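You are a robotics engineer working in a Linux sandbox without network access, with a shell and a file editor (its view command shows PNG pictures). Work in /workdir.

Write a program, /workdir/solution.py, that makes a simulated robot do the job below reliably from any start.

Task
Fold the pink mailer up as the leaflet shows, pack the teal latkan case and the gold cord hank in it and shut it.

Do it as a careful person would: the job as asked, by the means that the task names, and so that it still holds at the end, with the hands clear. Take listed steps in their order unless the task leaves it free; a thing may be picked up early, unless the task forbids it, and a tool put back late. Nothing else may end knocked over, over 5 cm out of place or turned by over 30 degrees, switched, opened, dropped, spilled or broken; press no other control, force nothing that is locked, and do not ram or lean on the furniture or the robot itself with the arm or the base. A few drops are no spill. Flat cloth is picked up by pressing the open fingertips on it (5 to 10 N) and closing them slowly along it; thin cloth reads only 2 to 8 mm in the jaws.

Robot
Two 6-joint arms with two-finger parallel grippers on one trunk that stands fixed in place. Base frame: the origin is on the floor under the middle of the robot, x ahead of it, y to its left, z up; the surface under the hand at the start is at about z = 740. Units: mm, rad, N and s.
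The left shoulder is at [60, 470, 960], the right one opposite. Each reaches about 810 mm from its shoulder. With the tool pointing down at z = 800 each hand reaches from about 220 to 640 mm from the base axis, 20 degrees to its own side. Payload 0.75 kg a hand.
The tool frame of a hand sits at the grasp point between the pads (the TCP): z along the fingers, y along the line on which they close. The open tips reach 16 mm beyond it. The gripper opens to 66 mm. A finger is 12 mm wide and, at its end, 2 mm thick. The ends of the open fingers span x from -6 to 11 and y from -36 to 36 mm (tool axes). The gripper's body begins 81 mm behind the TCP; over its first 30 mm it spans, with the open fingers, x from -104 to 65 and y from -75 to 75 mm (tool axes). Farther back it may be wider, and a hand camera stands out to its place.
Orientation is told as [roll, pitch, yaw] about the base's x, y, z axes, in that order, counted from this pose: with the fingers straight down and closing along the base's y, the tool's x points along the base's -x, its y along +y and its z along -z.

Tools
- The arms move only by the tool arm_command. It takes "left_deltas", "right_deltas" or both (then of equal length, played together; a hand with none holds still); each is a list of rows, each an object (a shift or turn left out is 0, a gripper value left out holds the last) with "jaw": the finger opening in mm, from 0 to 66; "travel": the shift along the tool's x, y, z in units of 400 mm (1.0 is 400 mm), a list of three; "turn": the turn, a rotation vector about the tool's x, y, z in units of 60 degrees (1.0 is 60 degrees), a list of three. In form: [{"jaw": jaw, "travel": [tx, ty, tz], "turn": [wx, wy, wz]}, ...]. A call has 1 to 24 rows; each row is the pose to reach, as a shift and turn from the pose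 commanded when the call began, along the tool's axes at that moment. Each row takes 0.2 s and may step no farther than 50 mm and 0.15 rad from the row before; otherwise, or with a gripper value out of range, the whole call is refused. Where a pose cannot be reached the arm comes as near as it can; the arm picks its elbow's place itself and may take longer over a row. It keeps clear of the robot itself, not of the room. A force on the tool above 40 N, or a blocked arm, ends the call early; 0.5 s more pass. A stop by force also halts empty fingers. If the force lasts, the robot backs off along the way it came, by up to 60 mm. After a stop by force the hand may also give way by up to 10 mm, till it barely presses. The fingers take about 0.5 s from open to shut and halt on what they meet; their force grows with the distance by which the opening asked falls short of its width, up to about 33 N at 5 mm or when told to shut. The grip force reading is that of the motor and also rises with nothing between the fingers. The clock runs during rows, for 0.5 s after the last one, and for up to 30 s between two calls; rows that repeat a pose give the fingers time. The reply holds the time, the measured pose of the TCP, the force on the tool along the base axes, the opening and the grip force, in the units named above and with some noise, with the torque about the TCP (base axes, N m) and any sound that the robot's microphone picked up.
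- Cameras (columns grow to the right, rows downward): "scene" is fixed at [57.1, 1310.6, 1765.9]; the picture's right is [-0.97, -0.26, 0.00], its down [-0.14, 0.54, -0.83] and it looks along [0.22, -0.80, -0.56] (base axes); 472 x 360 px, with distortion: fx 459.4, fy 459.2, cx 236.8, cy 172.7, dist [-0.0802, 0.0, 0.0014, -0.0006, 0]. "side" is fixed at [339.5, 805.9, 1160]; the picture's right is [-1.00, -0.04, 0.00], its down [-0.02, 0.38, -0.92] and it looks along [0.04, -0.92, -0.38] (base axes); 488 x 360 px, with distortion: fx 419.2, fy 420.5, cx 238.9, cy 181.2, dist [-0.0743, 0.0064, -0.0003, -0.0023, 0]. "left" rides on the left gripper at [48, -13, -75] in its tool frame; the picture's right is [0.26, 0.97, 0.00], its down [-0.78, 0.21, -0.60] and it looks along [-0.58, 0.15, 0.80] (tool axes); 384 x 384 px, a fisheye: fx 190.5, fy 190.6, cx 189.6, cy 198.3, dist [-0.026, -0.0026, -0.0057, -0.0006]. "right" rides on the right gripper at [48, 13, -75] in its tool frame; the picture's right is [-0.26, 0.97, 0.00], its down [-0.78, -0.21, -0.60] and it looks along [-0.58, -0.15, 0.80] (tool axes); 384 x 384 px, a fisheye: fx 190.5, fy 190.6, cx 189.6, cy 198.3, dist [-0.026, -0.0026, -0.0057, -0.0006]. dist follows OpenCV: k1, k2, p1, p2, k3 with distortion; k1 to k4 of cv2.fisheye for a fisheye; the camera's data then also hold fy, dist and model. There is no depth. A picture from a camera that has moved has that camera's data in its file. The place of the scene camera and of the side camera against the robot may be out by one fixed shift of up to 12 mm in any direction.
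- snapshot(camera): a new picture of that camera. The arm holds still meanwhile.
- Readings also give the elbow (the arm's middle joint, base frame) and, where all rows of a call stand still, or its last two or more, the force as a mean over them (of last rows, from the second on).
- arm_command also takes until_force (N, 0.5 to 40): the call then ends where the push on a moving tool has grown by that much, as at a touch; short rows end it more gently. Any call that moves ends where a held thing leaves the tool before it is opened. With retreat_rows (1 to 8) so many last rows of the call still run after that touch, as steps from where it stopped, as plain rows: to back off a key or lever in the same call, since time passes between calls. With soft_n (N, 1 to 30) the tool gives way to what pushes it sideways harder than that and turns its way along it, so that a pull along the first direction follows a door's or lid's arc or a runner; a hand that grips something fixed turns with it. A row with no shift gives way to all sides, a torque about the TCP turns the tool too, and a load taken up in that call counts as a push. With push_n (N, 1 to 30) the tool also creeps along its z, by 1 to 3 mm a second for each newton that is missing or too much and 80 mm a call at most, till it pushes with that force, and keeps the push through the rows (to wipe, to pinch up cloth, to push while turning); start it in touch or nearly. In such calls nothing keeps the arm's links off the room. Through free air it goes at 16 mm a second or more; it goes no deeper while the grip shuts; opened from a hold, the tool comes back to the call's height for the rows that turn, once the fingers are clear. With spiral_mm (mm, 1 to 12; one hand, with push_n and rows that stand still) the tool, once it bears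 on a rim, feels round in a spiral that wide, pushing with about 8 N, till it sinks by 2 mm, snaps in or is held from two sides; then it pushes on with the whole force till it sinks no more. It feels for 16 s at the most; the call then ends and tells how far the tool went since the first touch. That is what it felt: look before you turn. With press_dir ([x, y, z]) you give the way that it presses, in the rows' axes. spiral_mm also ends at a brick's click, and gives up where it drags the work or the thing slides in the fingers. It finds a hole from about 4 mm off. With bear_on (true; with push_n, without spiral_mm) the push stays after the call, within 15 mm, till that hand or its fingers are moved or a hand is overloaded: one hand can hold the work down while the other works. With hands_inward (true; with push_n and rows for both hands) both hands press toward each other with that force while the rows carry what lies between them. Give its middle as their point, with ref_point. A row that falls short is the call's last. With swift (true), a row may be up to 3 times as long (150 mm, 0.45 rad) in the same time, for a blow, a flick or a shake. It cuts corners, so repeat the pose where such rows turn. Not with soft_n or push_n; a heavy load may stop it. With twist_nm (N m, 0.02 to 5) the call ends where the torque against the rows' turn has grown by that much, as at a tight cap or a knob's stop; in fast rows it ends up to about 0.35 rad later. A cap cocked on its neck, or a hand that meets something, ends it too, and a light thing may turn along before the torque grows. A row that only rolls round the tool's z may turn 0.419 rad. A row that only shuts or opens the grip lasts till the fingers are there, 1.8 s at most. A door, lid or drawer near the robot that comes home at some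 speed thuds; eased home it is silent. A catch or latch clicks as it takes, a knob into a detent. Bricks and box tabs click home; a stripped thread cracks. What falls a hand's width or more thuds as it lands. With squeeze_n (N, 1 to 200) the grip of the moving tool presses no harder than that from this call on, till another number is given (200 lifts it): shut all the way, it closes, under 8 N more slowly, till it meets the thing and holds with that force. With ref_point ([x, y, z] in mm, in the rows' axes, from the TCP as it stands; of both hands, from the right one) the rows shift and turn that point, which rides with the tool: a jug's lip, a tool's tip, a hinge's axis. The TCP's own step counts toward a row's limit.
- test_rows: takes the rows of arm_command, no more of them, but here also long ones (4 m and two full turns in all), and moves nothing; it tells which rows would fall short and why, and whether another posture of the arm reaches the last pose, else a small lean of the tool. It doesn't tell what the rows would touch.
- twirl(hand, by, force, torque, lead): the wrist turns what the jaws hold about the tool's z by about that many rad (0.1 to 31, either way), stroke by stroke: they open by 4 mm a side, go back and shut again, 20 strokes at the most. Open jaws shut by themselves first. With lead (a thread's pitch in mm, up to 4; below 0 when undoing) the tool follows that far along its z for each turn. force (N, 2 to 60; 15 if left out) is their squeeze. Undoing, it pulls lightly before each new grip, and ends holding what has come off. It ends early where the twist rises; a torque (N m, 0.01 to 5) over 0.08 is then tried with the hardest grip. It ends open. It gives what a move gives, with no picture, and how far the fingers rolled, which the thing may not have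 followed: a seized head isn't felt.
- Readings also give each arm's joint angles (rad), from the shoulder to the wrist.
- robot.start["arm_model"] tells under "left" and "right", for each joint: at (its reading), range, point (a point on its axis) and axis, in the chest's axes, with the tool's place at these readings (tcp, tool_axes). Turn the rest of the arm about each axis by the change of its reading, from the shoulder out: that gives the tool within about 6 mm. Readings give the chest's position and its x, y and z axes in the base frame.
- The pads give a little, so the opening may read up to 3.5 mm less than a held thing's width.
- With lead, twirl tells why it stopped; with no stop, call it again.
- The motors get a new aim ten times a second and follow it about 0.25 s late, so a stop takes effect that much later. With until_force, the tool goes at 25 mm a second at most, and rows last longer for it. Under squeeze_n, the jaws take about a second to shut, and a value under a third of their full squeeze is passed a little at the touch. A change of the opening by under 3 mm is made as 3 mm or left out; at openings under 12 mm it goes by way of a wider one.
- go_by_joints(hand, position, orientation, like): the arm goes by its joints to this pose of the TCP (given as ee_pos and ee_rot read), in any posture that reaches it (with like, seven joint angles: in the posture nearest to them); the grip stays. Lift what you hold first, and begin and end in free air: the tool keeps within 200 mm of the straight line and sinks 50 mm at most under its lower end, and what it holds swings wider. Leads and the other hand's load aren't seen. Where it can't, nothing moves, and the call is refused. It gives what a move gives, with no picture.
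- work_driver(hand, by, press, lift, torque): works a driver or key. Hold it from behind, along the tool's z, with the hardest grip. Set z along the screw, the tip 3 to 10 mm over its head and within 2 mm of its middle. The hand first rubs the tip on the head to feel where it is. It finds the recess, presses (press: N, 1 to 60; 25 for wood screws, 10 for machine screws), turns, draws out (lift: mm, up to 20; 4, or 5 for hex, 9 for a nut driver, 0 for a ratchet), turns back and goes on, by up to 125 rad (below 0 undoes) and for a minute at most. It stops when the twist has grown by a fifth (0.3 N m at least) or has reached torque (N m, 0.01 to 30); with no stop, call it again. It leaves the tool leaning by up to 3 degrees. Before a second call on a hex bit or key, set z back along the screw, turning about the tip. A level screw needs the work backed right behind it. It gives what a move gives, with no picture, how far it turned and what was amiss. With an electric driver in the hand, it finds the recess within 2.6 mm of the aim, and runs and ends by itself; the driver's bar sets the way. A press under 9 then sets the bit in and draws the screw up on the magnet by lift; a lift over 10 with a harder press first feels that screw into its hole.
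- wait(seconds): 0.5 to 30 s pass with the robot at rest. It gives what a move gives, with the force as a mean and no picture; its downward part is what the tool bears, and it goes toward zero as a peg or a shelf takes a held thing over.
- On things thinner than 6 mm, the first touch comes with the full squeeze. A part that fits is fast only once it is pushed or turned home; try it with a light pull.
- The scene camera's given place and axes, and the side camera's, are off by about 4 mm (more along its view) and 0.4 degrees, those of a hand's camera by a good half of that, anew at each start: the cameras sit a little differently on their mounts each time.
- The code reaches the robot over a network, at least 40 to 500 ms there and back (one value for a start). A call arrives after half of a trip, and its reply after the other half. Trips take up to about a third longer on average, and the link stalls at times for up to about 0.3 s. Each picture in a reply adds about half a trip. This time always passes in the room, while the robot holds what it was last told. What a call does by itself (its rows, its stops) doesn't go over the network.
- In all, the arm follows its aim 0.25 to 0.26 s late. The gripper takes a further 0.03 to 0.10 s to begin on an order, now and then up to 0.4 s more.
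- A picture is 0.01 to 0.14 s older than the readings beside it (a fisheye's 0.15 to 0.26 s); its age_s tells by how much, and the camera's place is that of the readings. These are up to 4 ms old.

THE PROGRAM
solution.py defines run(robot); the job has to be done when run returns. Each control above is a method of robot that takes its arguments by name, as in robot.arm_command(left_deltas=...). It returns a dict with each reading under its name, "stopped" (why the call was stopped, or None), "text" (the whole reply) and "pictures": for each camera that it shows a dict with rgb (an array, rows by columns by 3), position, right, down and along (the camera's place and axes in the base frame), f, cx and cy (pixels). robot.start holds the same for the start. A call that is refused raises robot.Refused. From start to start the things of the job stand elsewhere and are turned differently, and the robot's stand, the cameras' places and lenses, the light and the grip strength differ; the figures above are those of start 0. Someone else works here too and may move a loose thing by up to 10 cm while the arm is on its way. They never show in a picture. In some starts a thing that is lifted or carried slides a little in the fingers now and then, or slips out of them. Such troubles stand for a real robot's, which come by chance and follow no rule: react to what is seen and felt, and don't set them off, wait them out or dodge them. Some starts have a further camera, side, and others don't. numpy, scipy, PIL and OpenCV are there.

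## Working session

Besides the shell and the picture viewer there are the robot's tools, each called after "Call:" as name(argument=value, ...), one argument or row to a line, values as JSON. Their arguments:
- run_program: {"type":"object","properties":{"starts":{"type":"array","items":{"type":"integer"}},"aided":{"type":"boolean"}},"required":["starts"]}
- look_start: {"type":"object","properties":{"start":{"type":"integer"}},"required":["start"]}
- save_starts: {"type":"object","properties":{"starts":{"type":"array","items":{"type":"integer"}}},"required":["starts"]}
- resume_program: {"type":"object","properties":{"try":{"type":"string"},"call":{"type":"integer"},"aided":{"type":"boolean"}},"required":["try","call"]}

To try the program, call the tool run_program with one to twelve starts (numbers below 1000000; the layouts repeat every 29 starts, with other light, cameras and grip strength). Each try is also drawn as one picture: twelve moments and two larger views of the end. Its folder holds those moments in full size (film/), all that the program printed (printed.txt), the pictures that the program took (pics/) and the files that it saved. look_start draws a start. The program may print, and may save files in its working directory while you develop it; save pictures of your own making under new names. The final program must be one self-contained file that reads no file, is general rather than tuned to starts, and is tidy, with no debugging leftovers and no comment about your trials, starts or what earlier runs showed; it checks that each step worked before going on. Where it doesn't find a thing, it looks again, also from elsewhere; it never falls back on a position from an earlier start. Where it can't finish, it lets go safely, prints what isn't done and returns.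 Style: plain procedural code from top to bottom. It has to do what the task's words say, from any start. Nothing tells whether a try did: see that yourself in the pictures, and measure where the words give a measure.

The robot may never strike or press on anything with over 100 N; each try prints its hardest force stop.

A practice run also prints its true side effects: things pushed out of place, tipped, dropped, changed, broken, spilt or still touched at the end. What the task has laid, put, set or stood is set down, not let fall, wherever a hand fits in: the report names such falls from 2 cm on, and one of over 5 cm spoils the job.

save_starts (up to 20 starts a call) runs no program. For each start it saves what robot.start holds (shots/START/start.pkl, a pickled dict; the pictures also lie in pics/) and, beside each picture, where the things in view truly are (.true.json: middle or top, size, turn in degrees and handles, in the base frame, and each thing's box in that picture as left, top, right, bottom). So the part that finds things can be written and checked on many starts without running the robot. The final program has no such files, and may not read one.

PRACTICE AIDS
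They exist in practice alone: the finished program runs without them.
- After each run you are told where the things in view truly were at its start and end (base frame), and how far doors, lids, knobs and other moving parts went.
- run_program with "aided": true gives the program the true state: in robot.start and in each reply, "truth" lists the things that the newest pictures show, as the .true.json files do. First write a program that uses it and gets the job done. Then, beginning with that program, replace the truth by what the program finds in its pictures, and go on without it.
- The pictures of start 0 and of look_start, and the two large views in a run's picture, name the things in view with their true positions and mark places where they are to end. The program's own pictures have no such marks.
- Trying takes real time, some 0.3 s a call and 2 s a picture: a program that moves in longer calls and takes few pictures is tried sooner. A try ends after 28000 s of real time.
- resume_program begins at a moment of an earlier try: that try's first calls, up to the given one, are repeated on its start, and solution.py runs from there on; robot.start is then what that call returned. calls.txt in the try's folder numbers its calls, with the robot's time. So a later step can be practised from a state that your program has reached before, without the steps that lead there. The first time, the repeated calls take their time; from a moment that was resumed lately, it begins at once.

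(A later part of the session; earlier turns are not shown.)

View /workdir/runs/102_start124/film.png

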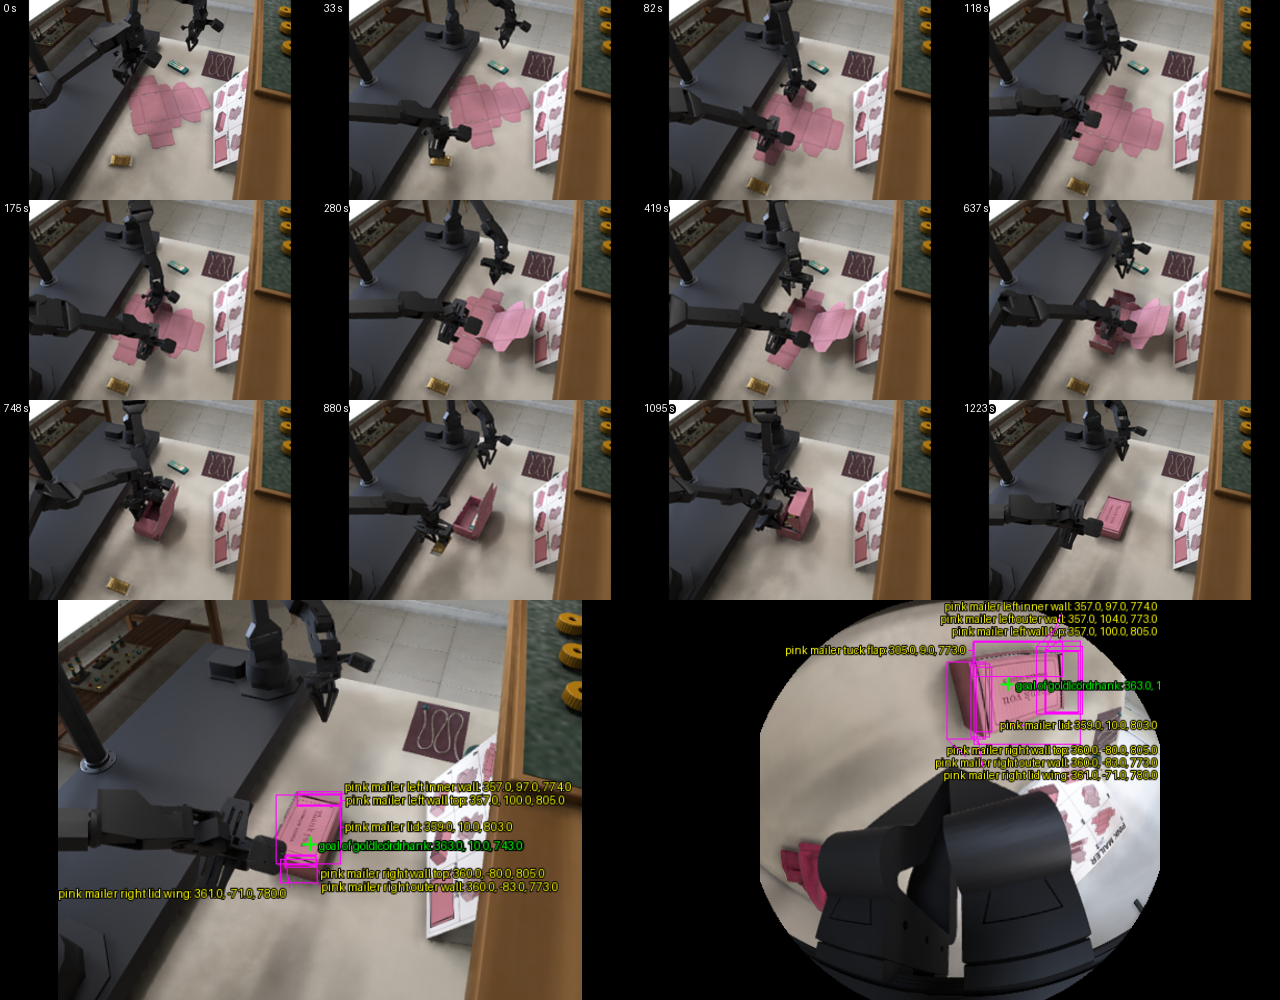

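```bash
cd /workdir && cat fin/c.py
```

```text
# ---------------------------------------------------------------------------------------------
# Poses at the mailer

# A fingertip's place (u, v, z), the hand's lean toward the lid (fore) and to its own side (out),
# its spin and its opening. finger tells which tip is meant: 1 the outer, -1 the inner, 0 the
# middle between them. ask is the opening to ask for, where the fingers are to halt at jaw.
NO_PUSH = (0, 0, 0)
Pose = namedtuple('Pose', 'u v z fore out spin jaw finger step push ask',
                  defaults=(0, 0, 0, 0, 0, 25, NO_PUSH, None))


def on_box(u, v, z, box=None):
    origin, axes = box_frame(state['box'] if box is None else box)
    return origin + axes @ [u, v, z - HALF]


def in_box(point):
    origin, axes = box_frame(state['box'])
    return axes.T @ (point - origin) + [0, 0, HALF]


def box_axes():
    return box_frame(state['box'])[1]


def fingertip(finger, jaw):
    """The place of a fingertip in the tool's frame."""
    return np.array([2.5, finger * jaw / 2, 17.])


def way_for(side, pose, box=None):
    frame = box_frame(state['box'] if box is None else box)[1]
    axes = frame @ turned(x=-side * pose.out, y=pose.fore) @ turned(z=side * pose.spin) @ DOWN
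    tip = on_box(pose.u, side * pose.v, pose.z, box)
    return Way(tip - axes @ fingertip(side * pose.finger, pose.jaw), axes,
               pose.jaw if pose.ask is None else pose.ask, pose.step,
               frame @ (np.array(pose.push) * [1, side, 1]))


def move_both(left, right):
    go_both([way_for(LEFT, pose) for pose in left], [way_for(RIGHT, pose) for pose in right])


def move(side, *poses, **options):
    if side == BOTH:
        move_both(poses, poses)
    else:
        go(side, *[way_for(side, pose) for pose in poses], **options)


def park(side, *spins):
    """Wait beside the mailer, turning the hand by way of these spins."""
    move(side, *[Pose(15, 150, 125, out=15, spin=spin) for spin in spins or [0]])


def over_table(x, y, z, yaw=0, jaw=66, step=25):
    """The fingers straight down, with their tips z above the table."""
    axes = turned(z=yaw) @ DOWN
    return Way([x, y, state['box'][3] - HALF + z] - axes @ fingertip(0, 0), axes, jaw, step)


# ---------------------------------------------------------------------------------------------
# Looking, checking and trying again

TOP_VIEW = [Pose(0, 145, 175, -10, 20, jaw=66)]
FRONT_VIEW = [Pose(50, 145, 175, 0, 20, jaw=66)]
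LID_VIEW = [Pose(0, 145, 215, -10, 35, jaw=66), Pose(0, 145, 175, -10, 35, spin=-50, jaw=66)]
HIGH_VIEW = [Pose(-20, 190, 215, -12, 24, spin, jaw=66) for spin in (-30, 10)]
CLEAR = Pose(-20, 190, 215, -12, 24)


def angle(name):
    return state['angles'][name]


def expect(angles):
    """These hinges have been moved; the next look is to find out how far."""
    state['angles'].update(angles)
    state['unsure'] |= set(angles)


def assume(angles):
    """These hinges stand where the fingers have put them."""
    state['angles'].update(angles)


def require(name, least, most=np.inf):
    if not least <= angle(name) <= most:
        raise Trouble(f'the {name} stands at {angle(name):.0f} degrees')


def require_grip(side, least, most, what):
    if not least < opening(side) < most:
        raise Trouble(f'{what} is not between the fingers')


def take_shot(side):
    camera = state['robot'].snapshot(camera=HAND[side])['pictures'][HAND[side]]
    return Shot(side, joints(side), camera, opening(side))


def view_of(shot):
    return make_view(shot.camera, *camera_pose(shot.side, shot.q, arms[shot.side]['correction']))


def take_shots(sides=SIDES):
    wait(.5)
    return [take_shot(side) for side in sides]


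def take_views(sides=SIDES):
    return [view_of(shot) for shot in take_shots(sides)]


def see(earlier=()):
    """Measure the mailer from where the hands are. Tells whether the model fits the pictures."""
    state['views'] = [*earlier, *take_views()]
    for reach in (24, 120):
        box, angles, fit = track(state['views'], state['box'], state['angles'], state['unsure'],
                                 state['locked'], reach)
        if fit > .6:
            state.update(box=box, angles=angles, unsure=set())
            return True
    return False


def above(side, pose):
    """A pose over the mailer, or as near to it as the hand comfortably gets."""
    box = np.r_[np.clip(state['box'][:3], [290, -60, -.15], [400, 60, .15]), state['box'][3]]
    return way_for(side, pose, box)


def go_above(pose):
    go_both([above(LEFT, pose)], [above(RIGHT, pose)])


def look(view=TOP_VIEW):
    """Measure the mailer from these poses, or else from higher up, at last doubting every angle."""
    for poses, doubts in ((view, ()), (HIGH_VIEW, ()), (HIGH_VIEW, HINGES)):
        state['unsure'] |= set(doubts)
        earlier = []
        for pose in poses[:-1]:
            go_above(pose)
            earlier += take_views()
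        go_above(poses[-1])
        if see(earlier):
            return
    raise Failed('the mailer is not seen')


def way_out(side):
    """A path that lets go of any card and draws the hand back along its fingers and upward."""
    now, top = aim(side), state['box'][3] + CLEAR.z
    gripping = opening(side) > .8 and state['carrying'] != side
    now = now._replace(jaw=min(opening(side) + 24, 66) if gripping else arms[side]['jaw'])
    back = now.point - now.axes[:, 2] * np.clip(top - now.point[2], 0, 60)
    path = route(side, [now, now, now, now._replace(point=back, step=12),
                        now._replace(point=np.r_[back[:2], max(back[2], top)])])
    while len(path) > 3 and not reachable(side, path[-1], wrist_bend=0):
        path.pop()
    return path


def unwind(side):
    """Turn the joints straight to the arm's usual posture, clear above the mailer."""
    arm, clear = arms[side], above(side, CLEAR)
    start, end = arm['q'] + arm['offset'], inverse(arm, clear.point, clear.axes, arm['home'])[0]
    count = int(np.abs(end - start).max() / .08) + 2
    play({side: [Way(*tool_pose(arm, q)) for q in np.linspace(start, end, count)]})
    with suppress(state['robot'].Refused):  # after a stop the commanded pose is known only roughly
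        go_by_joints(side, *arm['told'], like=list(state['reading'][HAND[side] + '_joint angles']))


def retreat():
    for _ in range(3):
        try:
            play({side: way_out(side) for side in SIDES})
            for side in SIDES:
                unwind(side)
            return
        except Trouble as trouble:
            print(f'The hands do not come clear: {trouble}.')
    raise Failed('the hands are stuck')


def let_go():
    """Take the hands clear, and set down on the table what one of them carries."""
    retreat()
    side = state['carrying']
    if side and holds(side):
        set_down(state['load'], 380, side * 330, 0, 150)
    state['carrying'] = None
    play({side: route(side, [aim(side)]) for side in SIDES}, squeeze_n=200)


def achieve(fault, done, step, hinges=(), view=TOP_VIEW, tries=4):
    """Do step(attempt) and look at what came of it, until done() holds."""
    for attempt in range(tries):
        if done():
            return
        try:
            step(attempt)
            if view:
                look(view)
        except Trouble as trouble:
            print(f'So far {fault}: {trouble}.')
            let_go()
            state['unsure'] |= set(hinges)
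            look(view or TOP_VIEW)
    if not done():
        raise Failed(fault)


# ---------------------------------------------------------------------------------------------
# Finding and carrying the things

GRIP_DEPTH = 10  # how far the fingertips reach below the top of a thing
LOOKOUTS = [(x, side * y) for x, y in ((390, 320), (400, 240), (470, 400), (300, 400), (300, 240))
            for side in SIDES]


def spy(thing, x, y, z, yaw=0):
    """The patch most like the thing that its hand sees from this place, or None."""
    side = thing['side']
    go(side, over_table(x, y, z, yaw))
    return min(blobs(take_views([side])[0], thing, state['box'][3]), default=None)


def shows(blob, x, y, misfit, within):
    return blob is not None and blob.misfit < misfit and np.hypot(blob.x - x, blob.y - y) < within


def find_thing(thing):
    """Look closely, with the nearer hand, where the thing was last seen, and then all round."""
    glimpses = sorted(blob for view in state['views']
                      for blob in blobs(view, thing, state['box'][3]))
    likely = [thing['at']] if 'at' in thing else [(blob.x, blob.y) for blob in glimpses[:2]]
    for x, y in likely + LOOKOUTS:
        for again in range(3):
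            side = thing['side'] = LEFT if y > 0 else RIGHT
            blob = spy(thing, np.clip(x + 40 + 10 * again, 300, 500),
                       side * np.clip(side * y + 15 * again, 170, 470), 170)
            if not blob or blob.misfit > 7:
                break
            if shows(blob, x, y, misfit=1, within=70):
                thing.update(at=(blob.x, blob.y), turn=blob.turn)
                return
            x, y = blob.x, blob.y
    raise Trouble(f'the {thing["name"]} is not found')


def holds(side):
    return abs(opening(side) - state['load']['width'] + 2) < 7


def offset_in_hand(thing):
    """How far the middle of the held thing lies from the fingers, along the tool's x."""
    side, tcp = thing['side'], np.array([380, 0, 22])
    place, axes = mount_of(side, arms[side]['correction'])
    view = make_view(take_shots([side])[0].camera, tcp + DOWN @ place, DOWN @ axes)
    return next((tcp[0] - blob.x for blob in blobs(view, thing, 0)
                 if blob.misfit < 5 and abs(blob.y) < 25), 0)


def close_on(thing, x, y, yaw):
    """Come down astride the thing, if it still lies there, and grip it. Tells if it is held."""
    side, z = thing['side'], thing['height'] - GRIP_DEPTH
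    go(side, over_table(x, y, 70, yaw))
    if not shows(spy(thing, x, y, thing['height'] + 12, yaw), x, y, misfit=2.5, within=10):
        return False
    go(side, over_table(x, y, z + 15, yaw), over_table(x, y, z, yaw, step=5))
    if where(side).point[2] - aim(side).point[2] > 6:
        return False
    go(side, *[over_table(x, y, z, yaw, jaw=0)] * 6, squeeze_n=12)
    if holds(side) and abs(offset_in_hand(thing)) < 12:
        return True
    go(side, *[over_table(x, y, z, yaw)] * 3, squeeze_n=200)
    return False


def grab(thing):
    """Grip the thing across its middle. Gives its place and the yaw of the hand."""
    state['load'] = thing
    for attempt in range(4):
        find_thing(thing)
        side, (x, y) = thing['side'], thing['at']
        yaw = side * ((side * (thing['turn'] - 90) + 110) % 180 - 110)
        blob = spy(thing, *((x, y) + (20 + 8 * attempt) * ray(yaw)), 110, yaw)
        if not shows(blob, x, y, misfit=1.3, within=15):
            continue
        x, y, yaw = blob.x, blob.y, yaw + (blob.turn - yaw) % 180 - 90
        if close_on(thing, x, y, yaw):
            state['carrying'] = side
            return x, y, yaw
        go(side, over_table(x, y, 110, yaw))
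    raise Trouble(f'the {thing["name"]} cannot be gripped')


def set_down(thing, x, y, yaw, height):
    """Carry the thing at this height to (x, y), turn it lengthwise along x and set it down."""
    side, z = thing['side'], thing['height'] - GRIP_DEPTH
    thing['at'] = x, y
    go(side, over_table(x, y, height, yaw, jaw=0, step=15), over_table(x, y, height, jaw=0),
       over_table(x, y, z + 9, jaw=0, step=15), over_table(x, y, z, jaw=0, step=4))
    state['carrying'] = None
    go(side, *[over_table(x, y, z)] * 3, over_table(x, y, 110), squeeze_n=200)


def clear_thing(thing):
    """Move the thing aside if it lies where the sheet and the hands need room."""
    find_thing(thing)
    along, across = np.abs(ray(thing['turn']))
    thing['clear'] = abs(thing['at'][1]) - 23 * across - thing['length'] / 2 * along > 265
    if not thing['clear']:
        x, y, yaw = grab(thing)
        side, height = thing['side'], thing['height'] - GRIP_DEPTH + 9
        go(side, over_table(x, y, height, yaw, jaw=0, step=5))
        set_down(thing, np.clip(x, 340, 410), side * max(side * y, 320), yaw, height)


def make_room():
    for thing in state['things']:
        thing['clear'] = False
        achieve(f'the {thing["name"]} is in the way', lambda: thing['clear'],
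                lambda attempt: clear_thing(thing), view=None)
    look()


# ---------------------------------------------------------------------------------------------
# Finding the mailer, sliding it and holding it down

def survey():
    """Find the flat mailer and calibrate the arms on it, from several poses."""
    pictures = state['robot'].start['pictures']
    views = [view_of(Shot(side, joints(side), pictures[HAND[side]], 66)) for side in SIDES]
    for side in SIDES:
        go_home(side)
    for _ in range(4):
        state['box'], shots = find_sheet(views), []
        try:
            for x, y, z, roll, pitch, yaw in ((370, 140, 930, -15, 10, 0),
                                              (390, 130, 860, -15, 5, -35),
                                              (330, 140, 880, -5, -10, 30)):
                go_both(*[[Way(np.array([x, state['box'][1] / 2 + side * y, z]),
                               turned(z=side * yaw) @ turned(y=pitch) @ turned(x=side * roll)
                               @ DOWN, 66)] for side in SIDES])
                shots += take_shots()
            if calibrate(shots, state['box']):
                state['views'] = [view_of(shot) for shot in shots]
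                return
        except Trouble as trouble:
            print(f'So far the mailer is not found: {trouble}.')
        go_both(*[[Way(np.array([330, side * 170, 1000]), DOWN, 66)] for side in SIDES])
        views = take_views()
    raise Failed('the mailer is not found')


def drag_spot(side, wanted, boxes):
    """The pose nearest to the wanted one in which a hand can press on the sheet at these places."""
    wanted = np.array(wanted)
    spots = product((wanted[0], 25, 45, 80, -30), (wanted[1], 80, 145, 190),
                    (wanted[2], 10, -10, -20), (wanted[3], 5, 25))
    for u, v, fore, out in sorted(spots, key=lambda spot: np.abs(spot - wanted) @ [1, .7, 3, 2]):
        if all(reachable(side, way_for(side, Pose(u, v, z, fore, out), box))
               for box in boxes for z in (-10, 100)):
            return Pose(u, v, 100, fore, out)
    raise Trouble('the mailer is out of reach')


def drag(goal, wanted):
    """Press on the sheet with both hands and slide it to the goal."""
    start = state['box']
    spots = [drag_spot(side, wanted, (goal, start)) for side in SIDES]
    pressed = [spot._replace(z=2, step=4, push=(0, 0, -11)) for spot in spots]
    move_both(*[[spot, spot._replace(z=9), press._replace(push=NO_PUSH), press]
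                for spot, press in zip(spots, pressed)])
    go_both(*[[way_for(side, press._replace(step=10), box)
               for box in np.linspace(start, goal, 12)[1:]] for side, press in zip(SIDES, pressed)])
    state['box'] = goal
    move_both(*[[spot._replace(z=4), spot] for spot in spots])


def place(x, y, slack, turn=0, spot=(0, 110, 0, 15)):
    """Bring the sheet to where the hands work well, pressing near spot (u, v, fore, out)."""
    for _ in range(5):
        box = state['box']
        if (np.abs(box[:3] - [x, y, turn]) < np.array([6, 9, .05]) * slack).all():
            return
        drag(np.r_[(x, y) + 5 * unit((x, y) - box[:2]), turn, box[3]], spot)
        look()
    raise Trouble('the mailer does not follow')


def gauge():
    """Calibrate again where the work is done, this time also touching the sheet."""
    place(310, 0, slack=2.5)
    shots = []
    for pose in ((0, 145, 175, -10, 20, 0), (-10, 110, 40, -15, 5, 30), (70, 110, 120, 0, 0, 0),
                 (10, 130, 110, -10, 10, -80)):
        move(BOTH, Pose(*pose, jaw=66))
        shots += take_shots()
    if not calibrate(shots, state['box']):
        raise Trouble('the pictures disagree')
    box, over = state['box'], Pose(0, 110, 60, out=10)
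    touch = over._replace(z=2.5, step=3)
    move(BOTH, over, over._replace(z=9), touch, *[touch._replace(push=(0, 0, -9))] * 3)
    wait(.5)
    touches = [(side, joints(side)) for side in SIDES]
    move(BOTH, over._replace(z=5), over)
    look()
    unmoved = np.linalg.norm(state['box'][:2] - box[:2]) < 10
    state['gauged'] = unmoved and calibrate(shots, box, touches, (3, 3))


def pin(side, u, v, out, fore=0, push=(0, 0, -16)):
    """Hold the sheet down with the shut fingers. Gives the pose that they hold it in."""
    touch = Pose(u, v, 2 * HALF, fore, out, step=4)
    move(side, Pose(u, v, 100, fore, out), Pose(u, v, 9, fore, out), touch,
         touch._replace(push=push))
    return touch


def unpin(side, touch):
    move(side, touch._replace(z=5, step=25), touch._replace(z=100, step=25),
         Pose(0, 150, 110, out=15))


# ---------------------------------------------------------------------------------------------
# Folding a panel that lies on the table. A fingertip presses on its cut edge and lifts it by
# friction, then gets under it and sweeps it round its crease.

# A point of the crease, the way that the panel points (0 outward, 90 to the robot), the panel's
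# length, and a lean of the hand along the crease.
Crease = namedtuple('Crease', 'u v facing length aslant', defaults=(0,))
LIFTED = 11  # from this angle on a fingertip gets under a panel
LIFTING = (1.5, 3, 4.5, 6, 7.5, 9, 11, 13, 15.5, 18, 21, 24)


def beside(crease, at, step=25, lean=12, jaw=30, force=(0, 0)):
    """The outer fingertip at (away, up) from the crease, pushing with force (away, up)."""
    outward, nearward = ray(crease.facing)
    return Pose(crease.u - nearward * at[0], crease.v + outward * at[0], at[1] + HALF,
                -nearward * (lean - 4), outward * lean + crease.aslant, crease.facing, jaw, 1, step,
                (-nearward * force[0], outward * force[0], force[1]))


def lift_edge(side, name, crease, last):
    """Lift the panel to the angle last and go round to its underside, harder each time."""
    length = crease.length
    edge = (length - 1, -HALF)
    for force in (8.5, 10, 11.5):
        if angle(name) >= LIFTED:
            return
        rising = [beside(crease, (length - 1) * ray(a) - [0, HALF], 8,
                         force=force * (ray(a + 90) / 5 - np.interp(a, [20, 45], [1, .5]) * ray(a)))
                  for a in (*LIFTING, *range(27, last + 1, 4))]
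        move(side, beside(crease, (length + 10, 100)), beside(crease, (length + 10, 6)),
             beside(crease, (length + 6, -HALF), 4, force=(0, -4)),
             beside(crease, edge, 3, force=(-.4 * force, -4)),
             beside(crease, edge, 3, force=(-1.2 * force, -4)),
             beside(crease, edge, 3, force=(-force, 0)), *rising)
        move(side, *[beside(crease, (length + 14) * ray(a), 12)
                     for a in np.linspace(last - 10, 8, 5)])
        expect({name: 18})
        see()


def sweep(crease, first, last, inset, jaw=30, lean=28, force=2, steep=72):
    """Poses that push the panel from the angle first to last, inset from its edge."""
    poses = []
    for a in range(first, last + 1, 4):
        away, up = crease.length * ray(a) - inset * ray(max(a, steep))
        push = force * np.interp(a, [15, 40, 90, 180], [0, .6, 1, 1.6]) * ray(a + 90)
        poses.append(beside(crease, (away, max(up, 1) if a < 90 else up), 8,
                            np.interp(a, [72, 150], [12, lean]),
                            np.interp(a, [60, 110], [jaw, 30]), push))
    return poses


def approach(crease, first, start):
    """Poses that bring the fingertip from above to the start of a sweep."""
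    if first > 16:
        return [start._replace(z=100, step=25, push=NO_PUSH), start]
    beyond = crease.length + 14
    return [beside(crease, (beyond, 100), jaw=start.jaw),
            beside(crease, beyond * ray(8), 20, jaw=start.jaw), start]


def unloaded(poses):
    return [pose._replace(step=14, push=NO_PUSH) for pose in poses]


# ---------------------------------------------------------------------------------------------
# The back and front walls and their ears

def fold_back_ear(side, attempt):
    name, crease = part(side, 'back ear'), Crease(84, 90, 0, 51)
    place(308, -3, slack=2)
    park(side)
    held = pin(-side, 30, 48, out=14)
    was_flat = angle(name) < LIFTED
    first = 8 if angle(name) < 30 else int(angle(name) - 12) // 4 * 4
    lift_edge(side, name, crease, 56)
    if angle(name) >= LIFTED:
        poses = sweep(crease, first, 184, 14.3)
        if not was_flat:
            move(side, *approach(crease, first, poses[0]))
        move(side, *poses[::2], poses[-1])
        wait(6 + 8 * attempt)
        move(side, *unloaded(poses[:-29:-4]), beside(crease, (crease.length + 4) * ray(65), 14))
        expect({name: 88})
    move(side, beside(crease, (.8 * crease.length, 100)))
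    unpin(-side, held)


def at_back_ear(side, grip, wall, jaw=0, lift=0, step=8, push=0):
    """The fingers across a back ear, with the back wall at this angle. grip is (lean, spin)."""
    ear = box_axes() @ turned(y=-wall) @ turned(x=-12 * side)
    point = on_box(56.5, side * 90, HALF) + ear @ [38, 0, 32] + box_axes() @ [-.35 * lift, 0, lift]
    return Way(point, ear @ turned(y=grip[0]) @ turned(z=side * grip[1]) @ DOWN, jaw, step,
               np.array([0, 0, -push]))


def raise_back_wall(side, grip, last, push):
    """Take the back wall by its ear and turn it up to the angle last."""
    first = angle('back wall')
    go(side, at_back_ear(side, grip, first, 56, lift=60, step=25),
       at_back_ear(side, grip, first, 56, step=15))
    go(side, at_back_ear(side, grip, first))
    go(side, *[at_back_ear(side, grip, wall, push=push)
               for wall in (first, *np.linspace(first, last, 12))])


def leave_back_wall(side, grip, wall):
    go(side, at_back_ear(side, grip, wall, 56))
    go(side, at_back_ear(side, grip, wall, 56, lift=70, step=25))


def crease_back_wall(attempt):
    grip, upright = (36, 0), 90 + 4 * attempt
    place(304, -5, slack=1.2)
    held = pin(LEFT, -8, 44, out=17, fore=-15)
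    raise_back_wall(RIGHT, grip, upright, push=4)
    wait(15)
    go(RIGHT, *[at_back_ear(RIGHT, grip, wall) for wall in np.linspace(upright, 56, 6)])
    leave_back_wall(RIGHT, grip, 56)
    park(RIGHT)
    unpin(LEFT, held)
    expect({'back wall': 43})


FRONT_SPOT = (-5, 105, -5, 12)


def at_front_edge(at, step=8, force=(0, 0), out=0, spin=8):
    """The left hand's outer fingertip at (away, up) from the front wall's crease."""
    return Pose(-56.5 - at[0] - 5 * ray(max(spin, 0))[1], 18 + 5 * ray(out)[0],
                at[1] + HALF - 5 * ray(out)[1], -8, out, 90 + spin, 66, 1, step,
                (-force[0], .25 * force[0], force[1]))


def lifting_front(wall, force, out=0, spin=8):
    return at_front_edge(61 * ray(wall) - [0, HALF], 8, 2 * ray(wall + 90) - force * ray(wall),
                         out, spin)


def bracing(force):
    """The right hand on the base, holding it against this push on the front wall's edge."""
    return Pose(17, 19, 2 * HALF, out=28, step=4, push=(-.6 * force, -.2 * force, -19))


def lift_front_wall(attempt):
    """The long crease is stiff, so both hands work close together at the middle of the sheet."""
    force, brace = 9 + min(attempt, 3), bracing(0)._replace(push=NO_PUSH)
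    place(382, 2, slack=1.2, turn=-.07, spot=FRONT_SPOT)
    park(LEFT, 0, 90)
    move_both([at_front_edge((72, 100), 25), at_front_edge((72, 6), 25)],
              [brace._replace(z=60, step=25), brace._replace(z=9, step=15)])
    move_both([at_front_edge((68, -HALF), 4, (0, -4))], [brace])
    move_both([at_front_edge((65, -HALF), 4, (0, -4))], [bracing(0)])
    loading = ((.4, 4), (.8, 4), (1.1, 4), (1.1, 2), (1, 0))
    move_both([at_front_edge((61, -HALF), 3, (-share * force, -down)) for share, down in loading],
              [bracing(share * force) for share, _ in loading])
    move(LEFT, *[lifting_front(wall, force) for wall in LIFTING[:6]])
    move(LEFT, *[lifting_front(9, force, out) for out in range(2, 21, 2)])
    move(LEFT, *[lifting_front(9, force, 20, spin) for spin in range(6, -7, -2)])
    for walls in (LIFTING[6:], range(27, 46, 3)):
        forces = force * np.interp(walls, [20, 45], [1, .5])
        move_both([lifting_front(wall, push, 20, -6) for wall, push in zip(walls, forces)],
                  [bracing(push) for push in forces])
    move_both([at_front_edge(76 * ray(wall), 12, out=20, spin=0) for wall in (35, 27.5, 20)],
              [bracing(0)])
    expect({'front wall': 14})
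    move_both([Pose(-130, 45, 60, -8, 20, 90, 66), Pose(-110, 80, 110, -8, 10, 90, 66)],
              [Pose(17, 19, 3, out=28), Pose(17, 40, 40, out=24), Pose(0, 150, 110, out=15)])
    park(LEFT, 90, 0)


def fold_front_wall(attempt):
    crease = Crease(-56.5, 42, 90, 62, aslant=18)
    place(384, 2, slack=1.8, turn=-.05, spot=FRONT_SPOT)
    park(LEFT, 0, 90)
    first = max(int(angle('front wall') - 16) // 4 * 4, 8)
    last = 144 if angle('front wall') < 60 else min(132 + 4 * attempt, 144)
    poses = sweep(crease, first, last, 21, jaw=66, lean=18, force=5.5, steep=76)
    held = pin(RIGHT, 17, 37, out=20, push=(-4, 0, -17))
    move(LEFT, *approach(crease, first, poses[0]))
    for stretch in (poses[:4], poses[4:-14:2], poses[-14::2] + poses[-1:]):
        if stretch:
            move(LEFT, *stretch)
    wait(20)
    move(LEFT, *unloaded(poses[:-14:-4]), beside(crease, (18, 46), 14, lean=14, jaw=50),
         beside(crease, (26, 60), 14, jaw=60), beside(crease, (26, 100), jaw=60))
    expect({'front wall': 86})
    unpin(RIGHT, held)
    park(LEFT, 90, 0)


SIDE_SPOT = (0, 120, 0, 15)


def behind_front_ear(ear, radius=33, z=44, step=9):
    """The fingertip behind a front ear that stands at this angle."""
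    return Pose(-62 + radius * ray(ear)[1], 90 + radius * ray(ear)[0], z, -8, 10, 90, 56, -1, step)


def fold_front_ear(side, attempt):
    """Push the ear round, then pinch it against the front wall."""
    place(383, 0, slack=2, spot=SIDE_SPOT)
    park(side, 90)
    held = pin(-side, -20, 30, out=20)
    move(-side, held._replace(fore=-15, push=(-2, 0, -16)))
    move(side, behind_front_ear(-32, 38, 110, 25), behind_front_ear(-32, 38, step=20),
         *[behind_front_ear(ear) for ear in range(-15, 91, 15)])
    move(-side, held._replace(push=(-2, 0, -16)))
    pinch = Pose(-35.5, 62, 44, -8, 10, 90, finger=-1, step=6)
    move(side, behind_front_ear(105), behind_front_ear(120),
         *[pinch._replace(jaw=jaw) for jaw in (44, 32, 25, 25)])
    wait(14 + 5 * attempt)
    move(side, *[pinch._replace(u=u, jaw=jaw, finger=1) for u, jaw in (
        (-60, 34), (-59, 44), (-58, 54), (-57, 62), (-57, 62), (-63, 62))],
         pinch._replace(u=-66, z=110, jaw=62, finger=1, step=25))
    expect({part(side, 'front ear'): 88})
    unpin(-side, held)
    park(side, 0)


def raise_ends():
    for side in SIDES:
        ear = part(side, 'back ear')
        achieve(f'the {ear} is not folded', lambda: angle(ear) > 78,
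                lambda attempt: fold_back_ear(side, attempt), [ear])
    achieve('the back wall is not creased', lambda: angle('back wall') > 38,
            crease_back_wall, ['back wall'])
    achieve('the front wall is not lifted', lambda: angle('front wall') >= 8,
            lift_front_wall, ['front wall'], tries=7)
    achieve('the front wall is not up', lambda: angle('front wall') > 83.5,
            fold_front_wall, ['front wall'], FRONT_VIEW)
    for side in SIDES:
        ear = part(side, 'front ear')
        achieve(f'the {ear} is not folded', lambda: angle(ear) > 72,
                lambda attempt: fold_front_ear(side, attempt), [ear], FRONT_VIEW)
```

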